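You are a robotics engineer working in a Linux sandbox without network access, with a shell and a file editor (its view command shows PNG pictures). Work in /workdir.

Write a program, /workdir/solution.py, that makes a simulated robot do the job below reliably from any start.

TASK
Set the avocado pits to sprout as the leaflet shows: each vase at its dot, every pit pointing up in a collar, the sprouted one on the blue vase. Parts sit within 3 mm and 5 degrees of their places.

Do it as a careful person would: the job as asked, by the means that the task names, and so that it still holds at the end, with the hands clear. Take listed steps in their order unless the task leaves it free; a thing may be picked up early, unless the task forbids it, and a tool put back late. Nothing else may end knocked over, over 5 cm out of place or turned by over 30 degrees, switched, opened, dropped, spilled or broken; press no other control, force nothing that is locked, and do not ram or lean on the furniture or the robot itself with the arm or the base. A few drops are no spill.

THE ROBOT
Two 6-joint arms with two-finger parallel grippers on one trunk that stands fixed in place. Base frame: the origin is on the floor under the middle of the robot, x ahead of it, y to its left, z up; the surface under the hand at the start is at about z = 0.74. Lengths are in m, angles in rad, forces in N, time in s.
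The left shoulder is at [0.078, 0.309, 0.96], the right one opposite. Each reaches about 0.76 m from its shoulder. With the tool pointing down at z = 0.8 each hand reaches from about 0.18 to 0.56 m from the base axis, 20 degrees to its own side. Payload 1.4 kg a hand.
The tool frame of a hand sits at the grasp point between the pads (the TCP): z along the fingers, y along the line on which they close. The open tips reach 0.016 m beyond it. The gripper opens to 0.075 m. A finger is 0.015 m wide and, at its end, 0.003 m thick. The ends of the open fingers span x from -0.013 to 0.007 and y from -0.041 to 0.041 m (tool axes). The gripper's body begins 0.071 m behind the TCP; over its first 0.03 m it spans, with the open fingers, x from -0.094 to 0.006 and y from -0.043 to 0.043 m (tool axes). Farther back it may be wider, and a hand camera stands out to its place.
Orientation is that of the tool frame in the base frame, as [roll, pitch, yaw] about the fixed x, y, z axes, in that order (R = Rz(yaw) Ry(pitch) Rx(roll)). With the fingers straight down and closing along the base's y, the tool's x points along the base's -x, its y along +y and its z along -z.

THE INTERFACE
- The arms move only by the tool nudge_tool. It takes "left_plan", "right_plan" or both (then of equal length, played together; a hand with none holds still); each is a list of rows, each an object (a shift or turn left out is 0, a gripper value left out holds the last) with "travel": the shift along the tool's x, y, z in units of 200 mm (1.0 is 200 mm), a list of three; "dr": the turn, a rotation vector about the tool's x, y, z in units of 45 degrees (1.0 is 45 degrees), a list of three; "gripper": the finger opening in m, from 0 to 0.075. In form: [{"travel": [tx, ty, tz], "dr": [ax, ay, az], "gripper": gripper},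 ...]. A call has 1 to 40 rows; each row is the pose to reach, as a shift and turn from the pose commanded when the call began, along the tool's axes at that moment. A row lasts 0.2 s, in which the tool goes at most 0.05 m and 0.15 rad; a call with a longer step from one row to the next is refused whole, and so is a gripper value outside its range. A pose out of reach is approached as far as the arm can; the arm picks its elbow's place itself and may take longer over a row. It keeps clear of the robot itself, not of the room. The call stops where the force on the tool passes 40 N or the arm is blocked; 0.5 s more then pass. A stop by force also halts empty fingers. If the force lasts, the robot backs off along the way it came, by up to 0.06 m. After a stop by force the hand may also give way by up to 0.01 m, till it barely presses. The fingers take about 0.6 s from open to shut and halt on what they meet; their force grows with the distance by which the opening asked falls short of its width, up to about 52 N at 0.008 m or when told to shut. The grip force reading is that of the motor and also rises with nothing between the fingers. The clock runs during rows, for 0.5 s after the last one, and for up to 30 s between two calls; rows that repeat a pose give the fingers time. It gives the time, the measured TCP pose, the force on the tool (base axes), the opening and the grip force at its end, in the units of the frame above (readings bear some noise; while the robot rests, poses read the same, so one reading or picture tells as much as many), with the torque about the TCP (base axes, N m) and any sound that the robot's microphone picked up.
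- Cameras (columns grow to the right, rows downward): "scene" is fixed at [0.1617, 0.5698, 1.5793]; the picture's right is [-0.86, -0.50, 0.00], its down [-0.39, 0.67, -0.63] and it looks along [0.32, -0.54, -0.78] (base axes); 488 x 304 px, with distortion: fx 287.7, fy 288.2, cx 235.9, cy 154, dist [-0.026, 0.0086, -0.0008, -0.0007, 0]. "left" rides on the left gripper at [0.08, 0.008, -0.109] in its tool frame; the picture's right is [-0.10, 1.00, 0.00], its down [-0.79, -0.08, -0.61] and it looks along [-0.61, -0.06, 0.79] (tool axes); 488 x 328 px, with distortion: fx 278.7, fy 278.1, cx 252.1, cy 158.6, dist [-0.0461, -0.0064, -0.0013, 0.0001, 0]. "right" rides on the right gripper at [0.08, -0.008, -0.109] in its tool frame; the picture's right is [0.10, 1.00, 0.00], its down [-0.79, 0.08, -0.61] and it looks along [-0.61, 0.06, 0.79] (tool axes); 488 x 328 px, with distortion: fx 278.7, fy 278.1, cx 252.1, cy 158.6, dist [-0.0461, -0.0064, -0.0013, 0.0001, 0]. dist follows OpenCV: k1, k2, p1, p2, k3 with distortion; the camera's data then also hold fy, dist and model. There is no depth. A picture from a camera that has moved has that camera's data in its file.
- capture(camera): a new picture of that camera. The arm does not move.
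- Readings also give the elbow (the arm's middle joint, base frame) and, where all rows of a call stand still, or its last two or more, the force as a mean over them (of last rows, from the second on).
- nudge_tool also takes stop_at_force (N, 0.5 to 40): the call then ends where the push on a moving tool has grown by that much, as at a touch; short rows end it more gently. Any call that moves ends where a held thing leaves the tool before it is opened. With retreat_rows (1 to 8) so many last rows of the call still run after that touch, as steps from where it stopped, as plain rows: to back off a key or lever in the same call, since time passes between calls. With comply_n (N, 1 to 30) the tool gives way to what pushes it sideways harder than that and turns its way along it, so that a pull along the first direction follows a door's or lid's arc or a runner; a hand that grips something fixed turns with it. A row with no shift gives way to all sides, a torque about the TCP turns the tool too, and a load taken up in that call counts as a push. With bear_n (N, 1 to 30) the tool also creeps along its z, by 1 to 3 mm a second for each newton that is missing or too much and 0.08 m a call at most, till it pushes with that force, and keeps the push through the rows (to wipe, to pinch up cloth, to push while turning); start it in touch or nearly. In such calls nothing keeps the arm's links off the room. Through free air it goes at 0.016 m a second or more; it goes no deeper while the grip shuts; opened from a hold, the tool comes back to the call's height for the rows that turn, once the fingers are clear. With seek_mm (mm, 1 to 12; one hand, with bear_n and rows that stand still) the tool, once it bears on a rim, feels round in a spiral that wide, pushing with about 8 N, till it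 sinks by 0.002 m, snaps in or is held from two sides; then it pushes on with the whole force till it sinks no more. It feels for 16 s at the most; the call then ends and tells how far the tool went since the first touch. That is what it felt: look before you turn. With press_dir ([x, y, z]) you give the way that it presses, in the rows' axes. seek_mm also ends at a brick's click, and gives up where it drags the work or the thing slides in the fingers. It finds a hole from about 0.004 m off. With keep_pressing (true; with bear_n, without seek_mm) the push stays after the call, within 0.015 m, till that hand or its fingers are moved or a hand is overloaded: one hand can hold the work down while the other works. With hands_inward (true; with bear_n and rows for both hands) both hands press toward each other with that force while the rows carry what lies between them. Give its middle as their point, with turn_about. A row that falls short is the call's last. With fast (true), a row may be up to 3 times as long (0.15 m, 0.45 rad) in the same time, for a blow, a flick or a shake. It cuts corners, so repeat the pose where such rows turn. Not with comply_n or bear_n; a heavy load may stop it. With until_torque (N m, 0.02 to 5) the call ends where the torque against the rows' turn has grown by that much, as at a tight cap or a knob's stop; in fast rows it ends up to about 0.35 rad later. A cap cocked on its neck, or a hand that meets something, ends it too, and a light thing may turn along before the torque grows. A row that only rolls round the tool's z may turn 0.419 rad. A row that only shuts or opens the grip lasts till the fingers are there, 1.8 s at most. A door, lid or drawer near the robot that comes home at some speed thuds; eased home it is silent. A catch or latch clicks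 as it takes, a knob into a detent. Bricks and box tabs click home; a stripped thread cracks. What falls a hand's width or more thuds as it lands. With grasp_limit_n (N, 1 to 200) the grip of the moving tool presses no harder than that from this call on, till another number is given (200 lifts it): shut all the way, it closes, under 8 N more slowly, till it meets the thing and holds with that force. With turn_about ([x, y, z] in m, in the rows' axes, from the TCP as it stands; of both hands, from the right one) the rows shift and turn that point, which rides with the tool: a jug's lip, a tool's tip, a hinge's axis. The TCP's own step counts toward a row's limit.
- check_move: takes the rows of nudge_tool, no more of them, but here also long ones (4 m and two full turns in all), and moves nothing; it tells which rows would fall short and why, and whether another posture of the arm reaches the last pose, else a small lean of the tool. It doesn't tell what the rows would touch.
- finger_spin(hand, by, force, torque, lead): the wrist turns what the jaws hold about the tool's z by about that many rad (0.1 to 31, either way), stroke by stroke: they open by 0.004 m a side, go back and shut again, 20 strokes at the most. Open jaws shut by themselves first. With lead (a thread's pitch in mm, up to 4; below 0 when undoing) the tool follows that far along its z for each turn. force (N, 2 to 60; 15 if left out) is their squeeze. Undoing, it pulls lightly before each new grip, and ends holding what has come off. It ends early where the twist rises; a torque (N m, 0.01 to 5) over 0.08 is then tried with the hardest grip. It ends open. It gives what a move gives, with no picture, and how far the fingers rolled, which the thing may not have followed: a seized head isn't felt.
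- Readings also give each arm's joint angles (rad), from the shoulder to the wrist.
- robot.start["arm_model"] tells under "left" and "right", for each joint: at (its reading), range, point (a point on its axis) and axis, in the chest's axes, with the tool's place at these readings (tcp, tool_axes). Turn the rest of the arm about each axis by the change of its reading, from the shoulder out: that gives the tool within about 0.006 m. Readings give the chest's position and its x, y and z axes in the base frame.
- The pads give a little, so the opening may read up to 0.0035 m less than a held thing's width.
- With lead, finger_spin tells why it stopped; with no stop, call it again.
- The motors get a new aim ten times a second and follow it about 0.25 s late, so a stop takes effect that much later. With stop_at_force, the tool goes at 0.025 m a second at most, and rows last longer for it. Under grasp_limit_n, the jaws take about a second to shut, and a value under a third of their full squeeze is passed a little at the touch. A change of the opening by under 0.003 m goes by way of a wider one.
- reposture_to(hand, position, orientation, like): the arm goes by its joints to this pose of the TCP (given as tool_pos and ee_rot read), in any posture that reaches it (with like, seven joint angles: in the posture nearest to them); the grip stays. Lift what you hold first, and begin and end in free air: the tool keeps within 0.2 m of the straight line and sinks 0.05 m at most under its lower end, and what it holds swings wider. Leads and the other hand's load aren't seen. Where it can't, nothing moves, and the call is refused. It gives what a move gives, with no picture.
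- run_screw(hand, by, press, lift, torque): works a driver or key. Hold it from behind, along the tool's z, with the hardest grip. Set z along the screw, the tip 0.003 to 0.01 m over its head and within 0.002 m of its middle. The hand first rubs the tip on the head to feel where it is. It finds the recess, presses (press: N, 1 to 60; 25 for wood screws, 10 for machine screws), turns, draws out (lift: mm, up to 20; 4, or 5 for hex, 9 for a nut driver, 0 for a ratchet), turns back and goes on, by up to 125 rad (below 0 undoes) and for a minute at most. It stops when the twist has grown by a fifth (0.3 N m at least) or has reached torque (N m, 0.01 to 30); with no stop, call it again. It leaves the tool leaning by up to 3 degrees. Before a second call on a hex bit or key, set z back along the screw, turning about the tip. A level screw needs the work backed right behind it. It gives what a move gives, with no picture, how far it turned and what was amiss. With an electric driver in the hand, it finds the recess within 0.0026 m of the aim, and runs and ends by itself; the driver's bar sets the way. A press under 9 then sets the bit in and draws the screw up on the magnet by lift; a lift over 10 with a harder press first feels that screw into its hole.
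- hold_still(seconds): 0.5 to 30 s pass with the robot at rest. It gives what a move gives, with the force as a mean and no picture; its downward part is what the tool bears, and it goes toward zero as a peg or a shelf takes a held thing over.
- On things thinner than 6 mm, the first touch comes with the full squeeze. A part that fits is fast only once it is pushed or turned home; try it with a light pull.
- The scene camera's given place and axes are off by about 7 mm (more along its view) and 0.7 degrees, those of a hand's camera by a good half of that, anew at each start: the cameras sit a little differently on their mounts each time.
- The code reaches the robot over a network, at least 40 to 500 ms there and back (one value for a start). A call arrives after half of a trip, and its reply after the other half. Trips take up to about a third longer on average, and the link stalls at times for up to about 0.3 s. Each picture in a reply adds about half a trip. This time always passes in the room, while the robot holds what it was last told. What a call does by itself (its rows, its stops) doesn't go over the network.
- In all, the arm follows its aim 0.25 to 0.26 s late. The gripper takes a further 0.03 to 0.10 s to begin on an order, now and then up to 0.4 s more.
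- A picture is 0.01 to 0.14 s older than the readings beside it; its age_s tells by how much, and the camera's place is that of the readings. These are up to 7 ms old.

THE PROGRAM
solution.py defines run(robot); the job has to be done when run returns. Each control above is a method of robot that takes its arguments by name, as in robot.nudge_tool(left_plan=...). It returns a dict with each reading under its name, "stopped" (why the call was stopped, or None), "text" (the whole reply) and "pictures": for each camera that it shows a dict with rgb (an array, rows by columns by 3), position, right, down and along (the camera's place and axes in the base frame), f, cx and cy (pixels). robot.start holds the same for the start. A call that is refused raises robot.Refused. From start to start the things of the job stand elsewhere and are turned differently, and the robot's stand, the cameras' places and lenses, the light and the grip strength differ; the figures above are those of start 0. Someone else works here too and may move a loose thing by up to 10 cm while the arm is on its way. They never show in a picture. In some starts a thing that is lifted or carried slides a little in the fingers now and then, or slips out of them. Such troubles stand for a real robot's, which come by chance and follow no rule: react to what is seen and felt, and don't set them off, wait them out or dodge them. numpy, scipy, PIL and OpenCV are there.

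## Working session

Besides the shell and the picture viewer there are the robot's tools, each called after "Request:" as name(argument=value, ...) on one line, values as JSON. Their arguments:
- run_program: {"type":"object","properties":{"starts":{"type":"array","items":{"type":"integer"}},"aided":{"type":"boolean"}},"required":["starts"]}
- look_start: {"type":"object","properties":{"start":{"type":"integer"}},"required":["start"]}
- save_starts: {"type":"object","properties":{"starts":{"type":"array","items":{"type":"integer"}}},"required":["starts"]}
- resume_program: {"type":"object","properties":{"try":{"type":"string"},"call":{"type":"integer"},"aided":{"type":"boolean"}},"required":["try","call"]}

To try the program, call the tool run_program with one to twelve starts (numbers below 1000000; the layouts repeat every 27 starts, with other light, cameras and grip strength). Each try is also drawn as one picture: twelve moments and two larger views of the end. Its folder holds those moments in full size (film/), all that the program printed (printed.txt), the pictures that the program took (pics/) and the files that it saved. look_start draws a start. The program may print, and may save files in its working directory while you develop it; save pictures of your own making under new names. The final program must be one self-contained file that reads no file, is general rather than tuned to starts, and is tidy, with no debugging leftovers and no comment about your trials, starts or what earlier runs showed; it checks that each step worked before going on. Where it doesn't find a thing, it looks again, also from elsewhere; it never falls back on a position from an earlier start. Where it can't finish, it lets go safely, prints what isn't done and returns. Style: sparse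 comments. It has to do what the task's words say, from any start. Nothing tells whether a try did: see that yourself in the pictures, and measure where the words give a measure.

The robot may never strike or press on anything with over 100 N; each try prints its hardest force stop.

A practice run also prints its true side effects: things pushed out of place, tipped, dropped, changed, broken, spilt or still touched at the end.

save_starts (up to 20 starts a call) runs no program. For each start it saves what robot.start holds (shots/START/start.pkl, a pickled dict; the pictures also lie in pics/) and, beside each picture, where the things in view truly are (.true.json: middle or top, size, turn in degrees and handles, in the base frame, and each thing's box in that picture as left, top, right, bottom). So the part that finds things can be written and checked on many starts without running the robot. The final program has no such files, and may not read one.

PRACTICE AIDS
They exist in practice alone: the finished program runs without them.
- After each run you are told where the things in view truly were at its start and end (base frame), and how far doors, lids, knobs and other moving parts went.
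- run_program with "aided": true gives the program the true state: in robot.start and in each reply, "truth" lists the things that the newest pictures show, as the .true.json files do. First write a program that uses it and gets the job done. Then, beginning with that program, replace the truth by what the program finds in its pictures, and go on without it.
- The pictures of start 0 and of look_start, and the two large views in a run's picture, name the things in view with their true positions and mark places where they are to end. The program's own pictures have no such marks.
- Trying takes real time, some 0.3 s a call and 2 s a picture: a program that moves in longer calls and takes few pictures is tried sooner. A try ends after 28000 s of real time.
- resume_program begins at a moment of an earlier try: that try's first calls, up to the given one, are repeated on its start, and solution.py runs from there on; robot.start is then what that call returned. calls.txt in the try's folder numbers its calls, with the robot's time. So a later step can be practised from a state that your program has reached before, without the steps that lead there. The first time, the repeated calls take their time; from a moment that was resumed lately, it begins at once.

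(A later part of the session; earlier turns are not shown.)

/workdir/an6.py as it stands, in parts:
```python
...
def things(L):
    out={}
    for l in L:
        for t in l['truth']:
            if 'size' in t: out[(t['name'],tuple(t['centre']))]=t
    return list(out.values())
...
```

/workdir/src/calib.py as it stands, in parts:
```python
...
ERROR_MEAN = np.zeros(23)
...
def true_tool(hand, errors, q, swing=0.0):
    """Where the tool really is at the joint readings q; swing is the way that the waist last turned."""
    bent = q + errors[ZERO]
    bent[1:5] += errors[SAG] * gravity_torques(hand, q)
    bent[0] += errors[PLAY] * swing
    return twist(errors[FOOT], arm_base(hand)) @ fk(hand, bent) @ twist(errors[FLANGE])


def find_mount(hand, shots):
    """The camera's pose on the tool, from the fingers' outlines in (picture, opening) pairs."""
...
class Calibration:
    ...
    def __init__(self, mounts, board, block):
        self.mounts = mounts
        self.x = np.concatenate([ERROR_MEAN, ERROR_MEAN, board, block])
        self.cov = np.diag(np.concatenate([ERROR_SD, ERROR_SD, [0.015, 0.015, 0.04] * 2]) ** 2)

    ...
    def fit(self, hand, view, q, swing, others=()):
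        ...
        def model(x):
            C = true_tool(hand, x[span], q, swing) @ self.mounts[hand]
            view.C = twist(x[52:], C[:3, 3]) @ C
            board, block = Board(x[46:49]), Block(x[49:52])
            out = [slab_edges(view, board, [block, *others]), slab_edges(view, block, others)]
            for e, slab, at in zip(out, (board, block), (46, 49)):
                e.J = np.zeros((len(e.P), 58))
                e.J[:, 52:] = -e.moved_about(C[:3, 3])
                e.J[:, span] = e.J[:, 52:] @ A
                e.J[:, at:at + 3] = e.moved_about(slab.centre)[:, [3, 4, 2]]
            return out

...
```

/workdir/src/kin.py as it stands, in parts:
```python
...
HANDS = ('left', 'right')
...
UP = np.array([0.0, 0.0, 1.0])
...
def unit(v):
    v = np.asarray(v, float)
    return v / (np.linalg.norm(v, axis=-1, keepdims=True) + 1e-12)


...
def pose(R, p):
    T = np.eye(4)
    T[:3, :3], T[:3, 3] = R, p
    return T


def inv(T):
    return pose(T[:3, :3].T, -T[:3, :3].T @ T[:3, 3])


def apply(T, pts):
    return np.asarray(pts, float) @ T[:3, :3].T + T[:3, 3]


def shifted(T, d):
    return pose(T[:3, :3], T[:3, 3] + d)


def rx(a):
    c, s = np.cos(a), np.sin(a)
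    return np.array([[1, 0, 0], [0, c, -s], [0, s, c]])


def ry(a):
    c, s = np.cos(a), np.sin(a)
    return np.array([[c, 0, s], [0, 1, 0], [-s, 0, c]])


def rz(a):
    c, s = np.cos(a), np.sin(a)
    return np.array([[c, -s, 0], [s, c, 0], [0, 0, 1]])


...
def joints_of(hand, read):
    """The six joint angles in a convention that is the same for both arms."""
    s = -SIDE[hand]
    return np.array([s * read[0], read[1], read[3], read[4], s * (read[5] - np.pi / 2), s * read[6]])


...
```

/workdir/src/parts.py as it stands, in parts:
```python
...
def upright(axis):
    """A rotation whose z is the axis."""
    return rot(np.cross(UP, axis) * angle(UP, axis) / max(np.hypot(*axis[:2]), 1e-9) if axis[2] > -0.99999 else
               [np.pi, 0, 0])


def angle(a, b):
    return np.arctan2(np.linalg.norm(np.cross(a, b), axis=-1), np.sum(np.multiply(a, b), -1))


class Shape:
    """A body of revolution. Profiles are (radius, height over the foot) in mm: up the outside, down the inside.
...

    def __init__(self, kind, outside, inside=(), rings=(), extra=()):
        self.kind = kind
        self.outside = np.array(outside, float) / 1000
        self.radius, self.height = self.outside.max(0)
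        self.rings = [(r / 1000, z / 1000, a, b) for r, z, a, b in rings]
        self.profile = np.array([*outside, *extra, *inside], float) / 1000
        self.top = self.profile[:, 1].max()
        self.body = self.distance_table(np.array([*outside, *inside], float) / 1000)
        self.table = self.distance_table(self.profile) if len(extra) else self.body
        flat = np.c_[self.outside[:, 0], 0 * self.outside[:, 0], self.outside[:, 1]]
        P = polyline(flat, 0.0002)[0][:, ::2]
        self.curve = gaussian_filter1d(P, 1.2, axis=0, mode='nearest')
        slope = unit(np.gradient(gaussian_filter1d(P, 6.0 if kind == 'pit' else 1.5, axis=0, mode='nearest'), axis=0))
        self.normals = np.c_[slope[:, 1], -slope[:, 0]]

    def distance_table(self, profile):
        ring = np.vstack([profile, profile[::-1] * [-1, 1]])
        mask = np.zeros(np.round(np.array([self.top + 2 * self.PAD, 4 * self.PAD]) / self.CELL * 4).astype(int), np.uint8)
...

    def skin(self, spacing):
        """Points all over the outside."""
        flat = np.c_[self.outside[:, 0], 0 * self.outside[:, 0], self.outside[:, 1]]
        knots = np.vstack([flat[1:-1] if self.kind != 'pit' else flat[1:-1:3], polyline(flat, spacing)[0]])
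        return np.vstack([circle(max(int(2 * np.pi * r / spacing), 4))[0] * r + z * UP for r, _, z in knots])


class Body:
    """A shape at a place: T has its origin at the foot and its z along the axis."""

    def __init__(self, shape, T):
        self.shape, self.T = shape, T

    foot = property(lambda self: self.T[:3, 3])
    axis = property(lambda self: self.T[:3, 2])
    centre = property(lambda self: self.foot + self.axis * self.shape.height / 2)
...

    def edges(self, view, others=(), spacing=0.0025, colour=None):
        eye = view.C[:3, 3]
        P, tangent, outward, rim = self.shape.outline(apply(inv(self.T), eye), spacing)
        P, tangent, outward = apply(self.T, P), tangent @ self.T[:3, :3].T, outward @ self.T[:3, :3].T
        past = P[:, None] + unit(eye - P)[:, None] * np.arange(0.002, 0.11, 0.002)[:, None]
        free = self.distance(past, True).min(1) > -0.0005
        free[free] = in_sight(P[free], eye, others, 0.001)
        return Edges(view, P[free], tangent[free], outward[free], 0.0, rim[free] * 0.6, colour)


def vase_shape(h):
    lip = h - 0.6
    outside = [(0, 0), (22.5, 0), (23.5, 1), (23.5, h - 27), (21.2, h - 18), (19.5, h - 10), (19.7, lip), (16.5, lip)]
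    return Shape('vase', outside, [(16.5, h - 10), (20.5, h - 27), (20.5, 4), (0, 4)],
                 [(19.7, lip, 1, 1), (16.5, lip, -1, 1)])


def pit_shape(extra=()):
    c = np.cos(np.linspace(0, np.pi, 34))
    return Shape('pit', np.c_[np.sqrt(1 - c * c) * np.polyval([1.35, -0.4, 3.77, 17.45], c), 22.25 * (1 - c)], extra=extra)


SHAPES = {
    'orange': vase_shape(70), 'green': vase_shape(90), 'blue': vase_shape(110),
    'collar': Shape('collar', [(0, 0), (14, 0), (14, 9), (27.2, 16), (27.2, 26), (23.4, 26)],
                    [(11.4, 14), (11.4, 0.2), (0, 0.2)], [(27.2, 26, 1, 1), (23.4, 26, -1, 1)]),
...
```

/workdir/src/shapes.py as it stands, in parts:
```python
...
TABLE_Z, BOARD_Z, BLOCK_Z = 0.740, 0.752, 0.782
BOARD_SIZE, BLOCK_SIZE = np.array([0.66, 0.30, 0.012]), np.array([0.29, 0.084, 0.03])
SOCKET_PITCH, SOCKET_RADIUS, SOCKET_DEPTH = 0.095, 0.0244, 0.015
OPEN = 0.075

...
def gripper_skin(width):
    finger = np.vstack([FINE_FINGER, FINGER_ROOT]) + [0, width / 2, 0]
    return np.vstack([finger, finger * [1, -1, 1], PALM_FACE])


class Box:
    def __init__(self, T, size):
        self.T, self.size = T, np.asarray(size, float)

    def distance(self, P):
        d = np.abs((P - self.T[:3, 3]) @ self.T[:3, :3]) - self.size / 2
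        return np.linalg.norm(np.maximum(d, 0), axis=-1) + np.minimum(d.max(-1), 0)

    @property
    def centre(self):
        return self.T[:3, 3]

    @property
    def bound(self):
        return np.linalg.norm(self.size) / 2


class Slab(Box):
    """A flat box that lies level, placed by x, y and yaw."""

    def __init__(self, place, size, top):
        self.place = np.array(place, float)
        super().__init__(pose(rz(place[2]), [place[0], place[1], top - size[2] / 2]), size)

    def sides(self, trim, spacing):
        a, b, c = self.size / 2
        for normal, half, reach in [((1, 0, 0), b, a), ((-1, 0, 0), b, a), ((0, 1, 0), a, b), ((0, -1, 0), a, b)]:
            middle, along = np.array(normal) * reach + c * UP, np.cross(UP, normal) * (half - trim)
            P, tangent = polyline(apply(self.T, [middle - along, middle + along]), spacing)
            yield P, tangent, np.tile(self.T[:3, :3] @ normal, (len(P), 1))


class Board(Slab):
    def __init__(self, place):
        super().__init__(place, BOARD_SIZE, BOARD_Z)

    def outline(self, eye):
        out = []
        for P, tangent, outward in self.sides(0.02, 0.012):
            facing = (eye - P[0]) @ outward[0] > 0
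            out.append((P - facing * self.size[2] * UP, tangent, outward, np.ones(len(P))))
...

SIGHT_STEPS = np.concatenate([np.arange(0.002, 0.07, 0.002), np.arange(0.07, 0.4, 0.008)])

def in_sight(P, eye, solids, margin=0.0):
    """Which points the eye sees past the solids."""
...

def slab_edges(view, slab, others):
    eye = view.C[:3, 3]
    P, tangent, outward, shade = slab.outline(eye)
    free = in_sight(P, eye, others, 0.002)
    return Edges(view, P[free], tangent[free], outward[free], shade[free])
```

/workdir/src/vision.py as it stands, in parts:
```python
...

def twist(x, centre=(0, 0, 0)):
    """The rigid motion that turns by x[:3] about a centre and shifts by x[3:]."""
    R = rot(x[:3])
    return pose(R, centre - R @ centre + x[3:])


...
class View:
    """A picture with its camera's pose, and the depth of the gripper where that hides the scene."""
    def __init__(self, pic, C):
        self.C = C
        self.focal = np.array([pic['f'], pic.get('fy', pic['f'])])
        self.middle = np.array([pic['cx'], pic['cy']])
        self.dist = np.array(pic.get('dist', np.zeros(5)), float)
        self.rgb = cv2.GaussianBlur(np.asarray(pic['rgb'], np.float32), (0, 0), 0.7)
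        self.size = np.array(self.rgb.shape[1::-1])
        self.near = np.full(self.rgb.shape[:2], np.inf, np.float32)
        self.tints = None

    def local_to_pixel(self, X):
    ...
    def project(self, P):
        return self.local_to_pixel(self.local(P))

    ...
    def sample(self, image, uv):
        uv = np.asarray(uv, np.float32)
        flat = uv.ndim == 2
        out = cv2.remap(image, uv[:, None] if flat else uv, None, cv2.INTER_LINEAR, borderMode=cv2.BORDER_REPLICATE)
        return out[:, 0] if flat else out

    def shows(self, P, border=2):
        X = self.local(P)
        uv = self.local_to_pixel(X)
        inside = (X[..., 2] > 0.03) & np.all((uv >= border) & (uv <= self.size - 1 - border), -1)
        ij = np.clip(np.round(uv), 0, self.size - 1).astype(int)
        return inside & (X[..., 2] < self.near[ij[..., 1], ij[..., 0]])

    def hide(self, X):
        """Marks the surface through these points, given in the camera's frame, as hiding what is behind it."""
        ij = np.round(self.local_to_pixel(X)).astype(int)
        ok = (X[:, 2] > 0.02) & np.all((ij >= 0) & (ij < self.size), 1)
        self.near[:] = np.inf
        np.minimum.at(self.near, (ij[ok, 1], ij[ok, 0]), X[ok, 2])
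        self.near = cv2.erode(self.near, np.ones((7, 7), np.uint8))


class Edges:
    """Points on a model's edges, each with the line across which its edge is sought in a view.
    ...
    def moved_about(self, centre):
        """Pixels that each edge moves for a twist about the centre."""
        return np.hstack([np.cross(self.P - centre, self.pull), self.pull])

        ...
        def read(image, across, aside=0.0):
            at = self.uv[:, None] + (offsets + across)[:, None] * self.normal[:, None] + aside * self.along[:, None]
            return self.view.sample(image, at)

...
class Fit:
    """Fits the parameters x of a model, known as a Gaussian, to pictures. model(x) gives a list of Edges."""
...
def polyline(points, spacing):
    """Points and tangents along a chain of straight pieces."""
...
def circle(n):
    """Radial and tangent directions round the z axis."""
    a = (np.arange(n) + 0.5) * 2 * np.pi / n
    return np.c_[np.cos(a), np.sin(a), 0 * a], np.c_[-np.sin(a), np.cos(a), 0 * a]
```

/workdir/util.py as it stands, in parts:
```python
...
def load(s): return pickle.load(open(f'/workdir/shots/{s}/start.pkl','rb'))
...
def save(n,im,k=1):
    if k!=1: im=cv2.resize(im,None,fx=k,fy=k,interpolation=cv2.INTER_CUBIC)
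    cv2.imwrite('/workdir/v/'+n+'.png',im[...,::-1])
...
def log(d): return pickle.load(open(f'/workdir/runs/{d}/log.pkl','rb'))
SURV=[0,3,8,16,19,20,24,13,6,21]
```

View /workdir/v/a.png

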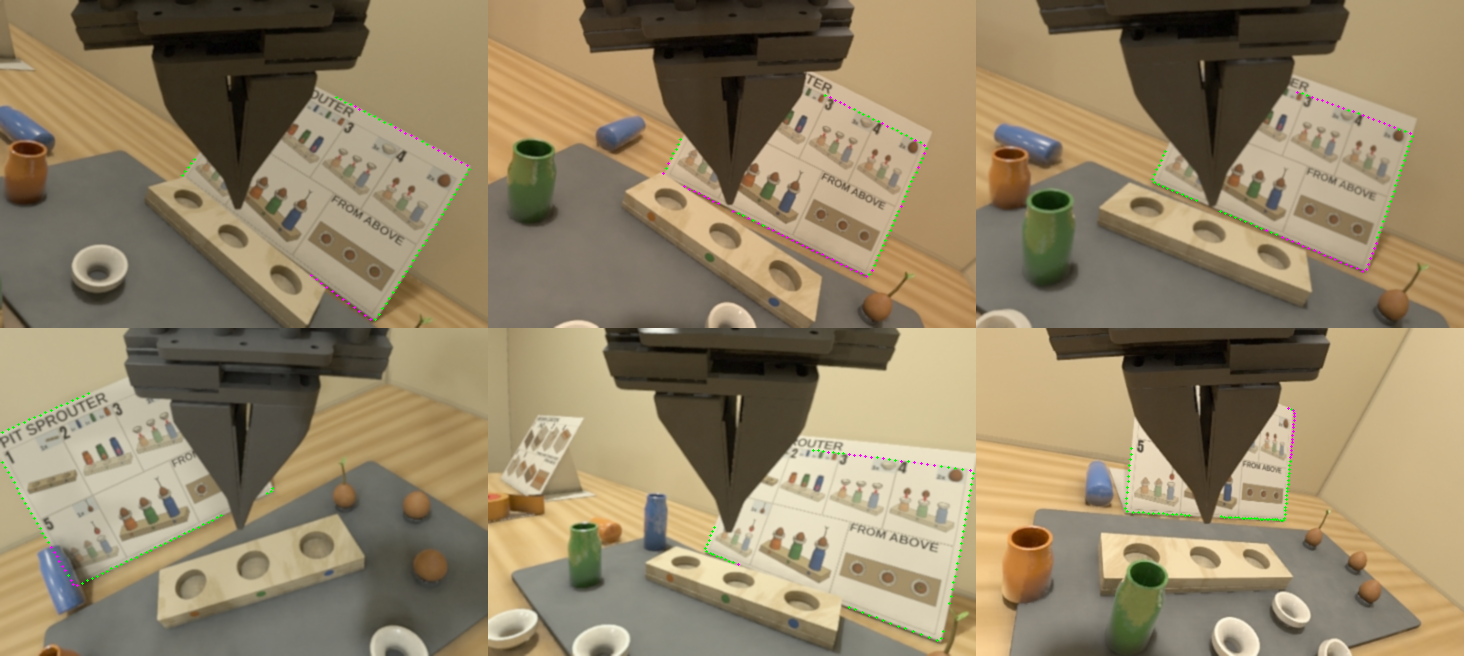

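```bash
cd /workdir
python - <<'E'
import re
s=open('src/vision.py').read()
s=s.replace('''        self.tints = None
''','''        self.slate, self.tints = None, {}
''')
s=s.replace('''    def hide(self, X):''','''    def colour(self, name):
        """How much each pixel looks like a part, judged against the colour of the slate board."""
        if name not in self.tints:
            red, light, blue = np.moveaxis(np.log((self.rgb + 3) / (self.slate + 3)), 2, 0)
            self.tints[name] = TINTS[name](red - light, light - blue, light).astype(np.float32)
        return self.tints[name]

    def hide(self, X):''')
s=s.replace('''def twist(''','''def ramp(v, zero, one):
    return np.clip((v - zero) / (one - zero), 0, 1)


# By the logarithms of red over green, of green over blue, and of the brightness.
TINTS = {
    'orange': lambda a, b, light: ramp(a, 0.34, 0.5),
    'green': lambda a, b, light: ramp(b - 2.2 * a, 0.18, 0.36) * ramp(b, 0.08, 0.2) * ramp(light, 0.7, 0.5),
    'blue': lambda a, b, light: ramp(0.4 * np.clip(a, 0, 0.15) - b, 0.04, 0.15),
    'collar': lambda a, b, light: ramp(light, 0.15, 0.4) * ramp(b, 0.22, 0.12),
    'pit': lambda a, b, light: ramp(a, 0.27, 0.37) * ramp(1.9 * a - b, 0.05, 0.15) * ramp(a, 0.6, 0.5),
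}
TINTS['sprout'] = TINTS['pit']


def twist(''',1)
s+='''

def fit_solid(solid, views, sd, others=(), frame=np.eye(3)):
    """Fits a solid's pose. sd holds the expected turns about, and shifts along, the frame's axes."""
    centre, n = solid.centre, len(views)
    to_world = np.kron(np.eye(2), frame)

    def model(x):
        out = []
        for k, view in enumerate(views):
            own = slice(6 + 3 * k, 9 + 3 * k)
            e = solid.moved(shifted(twist(to_world @ x[:6], centre), x[own])).edges(view, others)
            e.J = np.zeros((len(e.P), len(x)))
            e.J[:, :6], e.J[:, own] = e.moved_about(centre) @ to_world, e.pull
            out.append(e)
        return out

    # Several views never agree exactly, so each may shift a little by itself.
    spread = np.append(sd, np.full(3 * n, 0.0006 if n > 1 else 1e-5))
    fit = Fit(model, np.zeros(len(spread)), np.diag(spread ** 2))
    fit.solid = solid.moved(twist(to_world @ fit.x[:6], centre))
    return fit
'''
open('src/vision.py','w').write(s)

s=open('src/shapes.py').read()
i=s.index('class Box:')
s=s[:i]+'''class Box:
    def __init__(self, T, size):
        self.T, self.size = T, np.asarray(size, float)

    centre = property(lambda self: self.T[:3, 3])
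    bound = property(lambda self: np.linalg.norm(self.size) / 2)

    def moved(self, T):
        return type(self)(T @ self.T, self.size)

    def local(self, P):
        return (P - self.centre) @ self.T[:3, :3]

    def distance(self, P):
        d = np.abs(self.local(P)) - self.size / 2
        return np.linalg.norm(np.maximum(d, 0), axis=-1) + np.minimum(d.max(-1), 0)

    def sides(self, trim, spacing):
        """Points, tangents and outward directions along each edge of the top."""
        a, b, c = self.size / 2
        for normal, half, reach in [((1, 0, 0), b, a), ((-1, 0, 0), b, a), ((0, 1, 0), a, b), ((0, -1, 0), a, b)]:
            middle, along = np.array(normal) * reach + c * UP, np.cross(UP, normal) * (half - trim)
            P, tangent = polyline(apply(self.T, [middle - along, middle + along]), spacing)
            yield P, tangent, np.tile(self.T[:3, :3] @ normal, (len(P), 1))

    def edges(self, view, others=()):
        eye = view.C[:3, 3]
        P, tangent, outward, shade = [np.concatenate(column) for column in zip(*self.outline(eye))]
        free = view.shows(P)
        free[free] = in_sight(P[free], eye, others, 0.002)
        return Edges(view, P[free], tangent[free], outward[free], shade[free])


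class Board(Box):
    @classmethod
    def at(cls, place):
        return cls(pose(rz(place[2]), [place[0], place[1], BOARD_Z - BOARD_SIZE[2] / 2]), BOARD_SIZE)

    def outline(self, eye):
        for P, tangent, outward in self.sides(0.02, 0.012):
            facing = (eye - P[0]) @ outward[0] > 0
            yield P - facing * self.size[2] * UP, tangent, outward, np.ones(len(P))


class Block(Box):
    """The vase block. Like the board's, its x axis runs from the robot's right to its left."""

    @classmethod
    def at(cls, place):
        return cls(pose(rz(place[2]), [place[0], place[1], BLOCK_Z - BLOCK_SIZE[2] / 2]), BLOCK_SIZE)

    def socket(self, k):
        return apply(self.T, [k * SOCKET_PITCH, 0, self.size[2] / 2 - SOCKET_DEPTH])

    def distance(self, P):
        X = self.local(P)
        off = X[..., 0] - SOCKET_PITCH * np.clip(np.round(X[..., 0] / SOCKET_PITCH), -1, 1)
        hollow = np.minimum(SOCKET_RADIUS - np.hypot(off, X[..., 1]), X[..., 2] - self.size[2] / 2 + SOCKET_DEPTH)
        return np.maximum(super().distance(P), hollow)

    def outline(self, eye):
        for P, tangent, outward in self.sides(0.003, 0.007):
            yield P, tangent, outward, np.zeros(len(P))
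        radial, tangent = [v @ self.T[:3, :3].T for v in circle(32)]
        for k in (-1, 0, 1):
            rim = self.socket(k) + SOCKET_DEPTH * self.T[:3, 2] + SOCKET_RADIUS * radial
            yield rim, tangent, radial, np.ones(len(rim))


class Leaflet(Box):
    @classmethod
    def at(cls, place):
        """The card whose lower edge has its middle at x, y and runs along the yaw."""
        R = rz(place[2]) @ rx(LEAFLET_LEAN - np.pi / 2)
        centre = np.array([place[0], place[1], TABLE_Z]) + R @ [0, -0.158, -LEAFLET_SIZE[2] / 2]
        return cls(pose(R, centre), LEAFLET_SIZE)

    def outline(self, eye):
        for P, tangent, outward in self.sides(0.005, 0.01):
            yield P, tangent, outward, np.zeros(len(P))


'''+s[s.index('SIGHT_STEPS ='):s.index('\n\ndef slab_edges')]
s=s.replace("OPEN = 0.075","LEAFLET_SIZE, LEAFLET_LEAN = np.array([0.42, 0.3, 0.006]), np.radians(30)\nOPEN = 0.075")
open('src/shapes.py','w').write(s)

s=open('src/calib.py').read()
s=s.replace("Board(x[46:49]), Block(x[49:52])","Board.at(x[46:49]), Block.at(x[49:52])").replace("[slab_edges(view, board, [block, *others]), slab_edges(view, block, others)]","[board.edges(view, [block, *others]), block.edges(view, others)]").replace("[0.015, 0.015, 0.04] * 2","[0.025, 0.025, 0.06] * 2")
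open('src/calib.py','w').write(s)

s=open('src/parts.py').read()
s=s.replace("def __init__(self, kind, outside, inside=(), rings=(), extra=()):\n        self.kind = kind","def __init__(self, kind, tint, outside, inside=(), rings=(), extra=()):\n        self.kind, self.tint = kind, tint")
s=s.replace('''        self.normals = np.c_[slope[:, 1], -slope[:, 0]]
''','''        self.normals = np.c_[slope[:, 1], -slope[:, 0]]
        self.skin = np.vstack([circle(max(int(r / 0.0012), 6))[0] * r + z * UP for r, z in
                               [*self.outside[1:-1:3 if kind == 'pit' else 1], *P[::45], *np.array(extra).reshape(-1, 2) / 1000]])
''')
i=s.index('    def skin(self'); j=s.index('class Body')
s=s[:i].rstrip()+'\n\n\n'+s[j:]
i=s.index('    def edges(self, view'); j=s.index('def vase_shape')
s=s[:i]+'''    def unhidden(self, P, eye):
        past = P[:, None] + unit(eye - P)[:, None] * np.arange(0.002, self.shape.height + 0.02, 0.002)[:, None]
        return self.distance(past, True).min(1) > -0.0005

    def edges(self, view, others=()):
        eye, R = view.C[:3, 3], self.T[:3, :3]
        spacing = np.linalg.norm(eye - self.centre) / (130 if self.shape.kind == 'pit' else 70)
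        P, tangent, outward, rim = self.shape.outline(apply(inv(self.T), eye), spacing)
        P = apply(self.T, P)
        free = view.shows(P) & self.unhidden(P, eye)
        free[free] = in_sight(P[free], eye, others, 0.001)
        return Edges(view, P[free], tangent[free] @ R.T, outward[free] @ R.T, 0.0, 0.6 * rim[free],
                     view.colour(self.shape.tint))

    def showing(self, view, others=()):
        """The share of the near side that the view can see, and how much of that has the right colour."""
        eye, P = view.C[:3, 3], apply(self.T, self.shape.skin)
        P = P[self.distance(P + 0.004 * unit(eye - P), True) > 0.001]
        P = P[self.unhidden(P, eye) & (self.distance(P, True) < 0.001)]
        seen = P[view.shows(P)]
        seen = seen[in_sight(seen, eye, others, 0.001)]
        if len(seen) < 3:
            return 0.0, 0.0
        return len(seen) / len(P), float(view.sample(view.colour(self.shape.tint), view.project(seen)).mean())


'''+s[j:]
s=s.replace("def vase_shape(h):","def vase_shape(tint, h):").replace("Shape('vase', outside","Shape('vase', tint, outside").replace("Shape('pit', np.c_","Shape('pit', 'pit', np.c_").replace("Shape('collar', [","Shape('collar', 'collar', [")
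s=s.replace("'orange': vase_shape(70), 'green': vase_shape(90), 'blue': vase_shape(110),","'orange': vase_shape('orange', 70), 'green': vase_shape('green', 90), 'blue': vase_shape('blue', 110),")
s+="STAND = Shape('stand', None, [(0, 0), (15.5, 0), (15.5, 10), (11.5, 10)], [(11.5, 0.2), (0, 0.2)])\n"
open('src/parts.py','w').write(s)
s=open('src/vision.py').read().replace("TINTS['sprout'] = TINTS['pit']\n",""); open('src/vision.py','w').write(s)
E
cat > src/find.py <<'E'
from scipy.ndimage import maximum_filter
from calib import *
from parts import *


def ground_grid(x, y, step, z):
    X, Y = np.meshgrid(np.arange(*x, step), np.arange(*y, step), indexing='ij')
    return np.stack([X, Y, np.full_like(X, z)], -1)


def best_places(field, grid, stencil, yaws, count):
    """Where and at which yaw a stencil, a function of its own x and y, matches a top-down map best."""
    step = grid[1, 0, 0] - grid[0, 0, 0]
    u = np.arange(-round(0.4 / step), round(0.4 / step) + 1) * step
    U = np.stack([*np.meshgrid(u, u, indexing='ij'), np.zeros((len(u), len(u)))], -1)
    scores = np.array([cv2.filter2D(field.astype(np.float32), -1, stencil(*np.moveaxis(U @ rz(yaw), 2, 0)[:2])
                                    .astype(np.float32), borderType=cv2.BORDER_CONSTANT) for yaw in yaws])
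    peaks = np.argwhere(scores == maximum_filter(scores, 9))
    peaks = peaks[np.argsort(-scores[tuple(peaks.T)])[:count]]
    return [np.array([*grid[i, j, :2], yaws[k]]) for k, i, j in peaks]


def rectangle_stencil(size, band):
    def stencil(x, y):
        out = np.maximum(np.abs(x) - size[0] / 2, np.abs(y) - size[1] / 2)
        return 1.0 * ((out < 0) & (out > -band)) - 1.0 * ((out >= 0) & (out < band))
    return stencil


def top_down(views, grid, measure):
    """The mean over the views of a measure of the colour at each point; 0 where none shows it."""
    seen = [view.shows(grid) for view in views]
    values = [measure(view.sample(view.rgb, view.project(grid)) + 3) * mask for view, mask in zip(views, seen)]
    return np.sum(values, 0) / np.maximum(np.sum(seen, 0), 1)


def board_places(views, count):
    def slate(rgb):
        return 2 * ramp(np.log(rgb[..., 0] / rgb[..., 2]), 0.6, 0.4) * ramp(rgb[..., 1], 165, 140) - 1

    grid = ground_grid((0.15, 0.95), (-0.65, 0.75), 0.005, BOARD_Z)
    yaws = np.radians(np.arange(70, 111, 2))
    return best_places(top_down(views, grid, slate), grid, rectangle_stencil(BOARD_SIZE, 0.04), yaws, count)


def block_places(views, count):
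    def stone(rgb):
        slate = views[0].slate
        warmth = np.log(rgb[..., 0] / rgb[..., 2] * slate[2] / slate[0])
        return 2 * ramp(np.log(rgb[..., 1] / slate[1]), 0.3, 0.55) * ramp(warmth, 0.12, 0.2) * ramp(warmth, 0.58, 0.46) - 1

    def stencil(x, y):
        hole = np.hypot(x - SOCKET_PITCH * np.clip(np.round(x / SOCKET_PITCH), -1, 1), y) < SOCKET_RADIUS
        return np.where(hole, -0.3, rectangle_stencil(BLOCK_SIZE, 0.02)(x, y))

    grid = ground_grid((0.25, 0.9), (-0.5, 0.6), 0.004, BLOCK_Z)
    return best_places(top_down(views, grid, stone), grid, stencil, np.radians(np.arange(40, 141, 2.5)), count)


def slate_colour(views, board):
    P = apply(board.T, ground_grid((-0.29, 0.29), (-0.11, 0.11), 0.01, BOARD_SIZE[2] / 2).reshape(-1, 3))
    rgb = np.vstack([view.sample(view.rgb, view.project(P))[view.shows(P)] for view in views])
    dull = rgb[(np.log((rgb[:, 0] + 3) / (rgb[:, 2] + 3)) < 0.45) & (rgb[:, 1] < 150)]
    return np.median(dull, 0) if len(dull) else np.array([90.0, 87.0, 77.0])


def find_leaflet(views, board, others):
    fits = []
    for across in (-0.08, -0.04, 0.0, 0.04, 0.08, 0.12):
        for back in (0.185, 0.21):
            x, y, _ = apply(board.T, [across, -back, 0])
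            guess = Leaflet.at([x, y, np.arctan2(board.T[1, 0], board.T[0, 0])])
            fits.append(fit_solid(guess, views, [0.003, 0.003, 0.05, 0.008, 0.015, 0.001], others))
    return max(fits, key=lambda fit: fit.support)


def best_views(body, views, others, count):
    """The views that show a body largest and from the most different sides."""
    worth = {view: body.showing(view, others)[0] ** 2 / np.linalg.norm(view.C[:3, 3] - body.centre) for view in views}
    chosen = []
    while len(chosen) < count and worth and max(worth.values()) > 0.3:
        chosen.append(max(worth, key=worth.get))
        del worth[chosen[-1]]
        for view in worth:
            worth[view] *= ramp(angle(view.C[:3, 3] - body.centre, chosen[-1].C[:3, 3] - body.centre), -0.5, 0.5)
    return chosen


def judge(fit, views, others):
    """Adds to a body's fit its merit, which takes edges and colour together."""
    share, fill = np.array([fit.solid.showing(view, others) for view in views]).T
    fit.fill = float(share @ fill / max(share.sum(), 0.3))
    fit.merit = fit.support * float(ramp(fit.fill, 0.0, 0.4))
    return fit


def resting(shape, axis, xy, ground):
    """The shape with its middle over xy and its lowest point on the ground."""
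    R = upright(np.asarray(axis, float))
    foot = np.append(xy, 0) - R[:, 2] * shape.height / 2
    return Body(shape, pose(R, [foot[0], foot[1], ground - (shape.skin @ R[2]).min()]))


def colour_peaks(shape, views, grid, count):
    """The places on a grid of ground points where the views agree on the shape's colour."""
    votes = []
    for height in {0.02, max(0.02, shape.height / 2)}:
        P = grid + height * UP
        seen = [view.shows(P, 4) for view in views]
        hits = [view.sample(cv2.GaussianBlur(view.colour(shape.tint), (0, 0), 3), view.project(P)) * mask
                for view, mask in zip(views, seen)]
        votes.append(cv2.GaussianBlur(np.sum(hits, 0) / (np.sum(seen, 0) + 0.7), (0, 0), 2))
    vote = np.max(votes, 0)
    peaks = np.argwhere((vote == maximum_filter(vote, 11)) & (vote > 0.12))
    return [grid[i, j] for i, j in peaks[np.argsort(-vote[tuple(peaks.T)])[:count]]]


def attitudes(shape):
    tilts = {'vase': [(90, 12), (50, 8)], 'collar': [(28, 6), (55, 8), (180, 1), (155, 5)], 'pit': [(95, 8), (45, 5)]}
    return [rz(2 * np.pi * k / n) @ ry(np.radians(tilt)) @ UP for tilt, n in tilts[shape.kind] for k in range(n)]


def identify(shape, place, views, others):
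    """The best fit of a shape near a point on the ground, in any attitude."""
    def attempt(body, chosen, sd):
        return judge(fit_solid(body, chosen, sd, others), chosen, others)

    def polish(fit):
        chosen = best_views(fit.solid, views, others, 4)
        return attempt(fit.solid, chosen, [0.08] * 3 + [0.002] * 3) if chosen else fit

    guess = resting(shape, UP, place[:2], place[2] + 0.005 * (shape.kind == 'pit'))
    chosen = best_views(guess, views, others, 3)
    if not chosen:
        return None
    best = polish(attempt(guess, chosen, [0.04] * 3 + [0.007, 0.007, 0.004]))
    if best.merit < SURE[shape.kind]:
        fits = [attempt(resting(shape, axis, place[:2], place[2]), chosen, [0.18] * 3 + [0.008, 0.008, 0.004])
                for axis in attitudes(shape)]
        best = max([best, *map(polish, sorted(fits, key=lambda fit: -fit.merit)[:3])], key=lambda fit: fit.merit)
    return best


SURE = {'vase': 0.6, 'collar': 0.62, 'pit': 0.8}


def leafiness(body, views):
    """How green the place is where a sprouted pit has its leaves."""
    P = apply(body.T, np.mgrid[-12:13:2, -12:13:2, 72:87:2].reshape(3, -1).T / 1000)
    scores = []
    for view in views:
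        seen = view.shows(P)
        if seen.mean() > 0.8:
            scores.append(np.percentile(view.sample(view.colour('green'), view.project(P[seen])), 95))
    return float(np.mean(scores)) if scores else 0.0
E
cat > t1.py <<'E'
from util import *
from find import *
from an6 import things
import time,sys
def views(s):
    L=log(f'007_start{s}'); TR=things(L); M={}
    for h in HANDS: M[h],sup=find_mount(h,[(l['pic'],l['last'][h+'_width']) for l in L if l['cam']==h and l['tag'] in('open','park','over')])
    V=[]; prev={}
    for l in L:
        h=l['cam']
        if h=='scene': continue
        q=joints_of(h,l['last'][h+'_joint angles']); sw=np.sign(q[0]-prev.get(h,q[0])) if l['tag'] in('cal','over') else 0; prev[h]=q[0]
        v=View(l['pic'],true_tool(h,ERROR_MEAN,q,sw)@M[h]); v.hide(apply(inv(M[h]),gripper_skin(l['last'][h+'_width']))); v.q,v.sw,v.h,v.tag=q,sw,h,l['tag']; V.append(v)
    return V,M,TR
if __name__=='__main__':
  ims=[]
  for s in SURV:
    V,M,TR=views(s); cal=pickle.load(open(f'v/cal{s}.pkl','rb'))[0]
    for h in HANDS:
        O=[v for v in V if v.tag=='over' and v.h==h]; t=time.time(); b=board_places(O,1)[0]; O[0].slate=slate_colour(O,Board.at(b)); k=block_places(O,2)
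        print(s,h,(b-cal.x[46:49])*[1e3,1e3,57],O[0].slate,[(x-cal.x[49:52])*[1e3,1e3,57] for x in k],'%.1f'%(time.time()-t))
        if s in(0,19,24): ims.append(np.clip(O[0].rgb,0,255).astype(np.uint8)[::-1,::-1])
  save('a',grid(ims,2))
E
python t1.py
```

```text
0 left [11.4  34.41  3.81] [69.4  66.78 57.41] [array([-381.94,  301.84,    8.75]), array([-377.94,  253.84,    6.26])] 0.3
0 right [-8.6  -0.59  1.83] [76.84 75.16 67.52] [array([-377.94,  -74.16,   -3.69]), array([-373.94,  -42.16,   -3.69])] 0.3
3 left [-3.26 -8.52 -2.26] [83.25 74.06 61.54] [array([-287.53,  196.23,    5.58]), array([-295.53,  136.23,    0.61])] 0.3
3 right [-13.26   6.48   1.72] [94.09 90.56 78.95] [array([-319.53, -135.77,   13.04]), array([-319.53,  -75.77,   13.04])] 0.3
8 left [12.63  4.31  1.47] [75.18 71.95 61.91] [array([18.12, 13.14,  2.13]), array([  6.12, 101.14,   2.13])] 0.3
8 right [-17.37  -5.69   3.46] [86.92 84.64 76.84] [array([-25.88, -26.86,   2.13]), array([-41.88,  73.14,   4.61])] 0.3
16 left [-11.2   -7.24   0.33] [92.98 95.17 84.76] [array([  24.02, -312.63,   44.51]), array([-75.98,   7.37,  29.59])] 0.3
16 right [-41.2   -7.24   8.29] [71.48 72.2  64.49] [array([-63.98, -16.63,  -2.75]), array([ 56.02, 315.37, -27.62])] 0.3
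19 left [12.56 -7.02  0.06] [106.38 102.93  86.74] [array([-293.79,  174.62,  -17.97]), array([-297.79,  114.62,  -22.94])] 0.3
19 right [-37.44   2.98   2.05] [100.83 100.85  89.46] [array([-341.79, -117.38,  -10.51]), array([-341.79, -169.38,  -12.99])] 0.3
20 left [-7.82 12.74  1.6 ] [104.45 103.23  91.24] [array([-337.31,  174.02,   -0.37]), array([-345.31,   22.02,   -7.84])] 0.3
20 right [-17.82 -22.26  -0.39] [125.75 119.57 101.47] [array([-165.31,  310.02,  -10.32]), array([-97.31, 298.02,  -5.35])] 0.3
24 left [-18.18 -28.18  -1.09] [104.23  99.23  86.05] [array([-241.16,  160.81,   -1.66]), array([-245.16,  112.81,   -4.15])] 0.3
24 right [-28.18 -33.18   0.9 ] [114.36 108.98  93.98] [array([-41.16, -75.19,   3.31]), array([-49.16, 116.81,   0.82])] 0.3
13 left [  5.08 -28.97  -2.53] [96.82 89.55 77.68] [array([-332.43,  264.63,  -25.15]), array([-272.43,  244.63,  -25.15])] 0.3
13 right [-29.92 -13.97  -0.54] [89.93 83.31 71.89] [array([-252.43,  148.63,  -25.15]), array([-260.43,    8.63,  -20.18])] 0.3
6 left [ -2.26 -12.01  -5.3 ] [76.36 76.64 68.72] [array([-245.88,  229.81,   -9.33]), array([-253.88,  185.81,  -11.82])] 0.3
6 right [12.74 27.99 -1.32] [83.66 78.69 69.05] [array([-261.88,  -70.19,   -4.36]), array([ 50.12, 301.81, -34.2 ])] 0.3
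21 left [-42.6   11.78  -0.23] [83.03 84.22 79.3 ] [array([-48.58, -14.88,  -7.72]), array([-36.58,  81.12,  -2.75])] 0.3
21 right [-27.6    1.78   1.76] [92.01 90.   82.18] [array([-32.58, -14.88,  -0.26]), array([-32.58,  81.12,  -0.26])] 0.3
```

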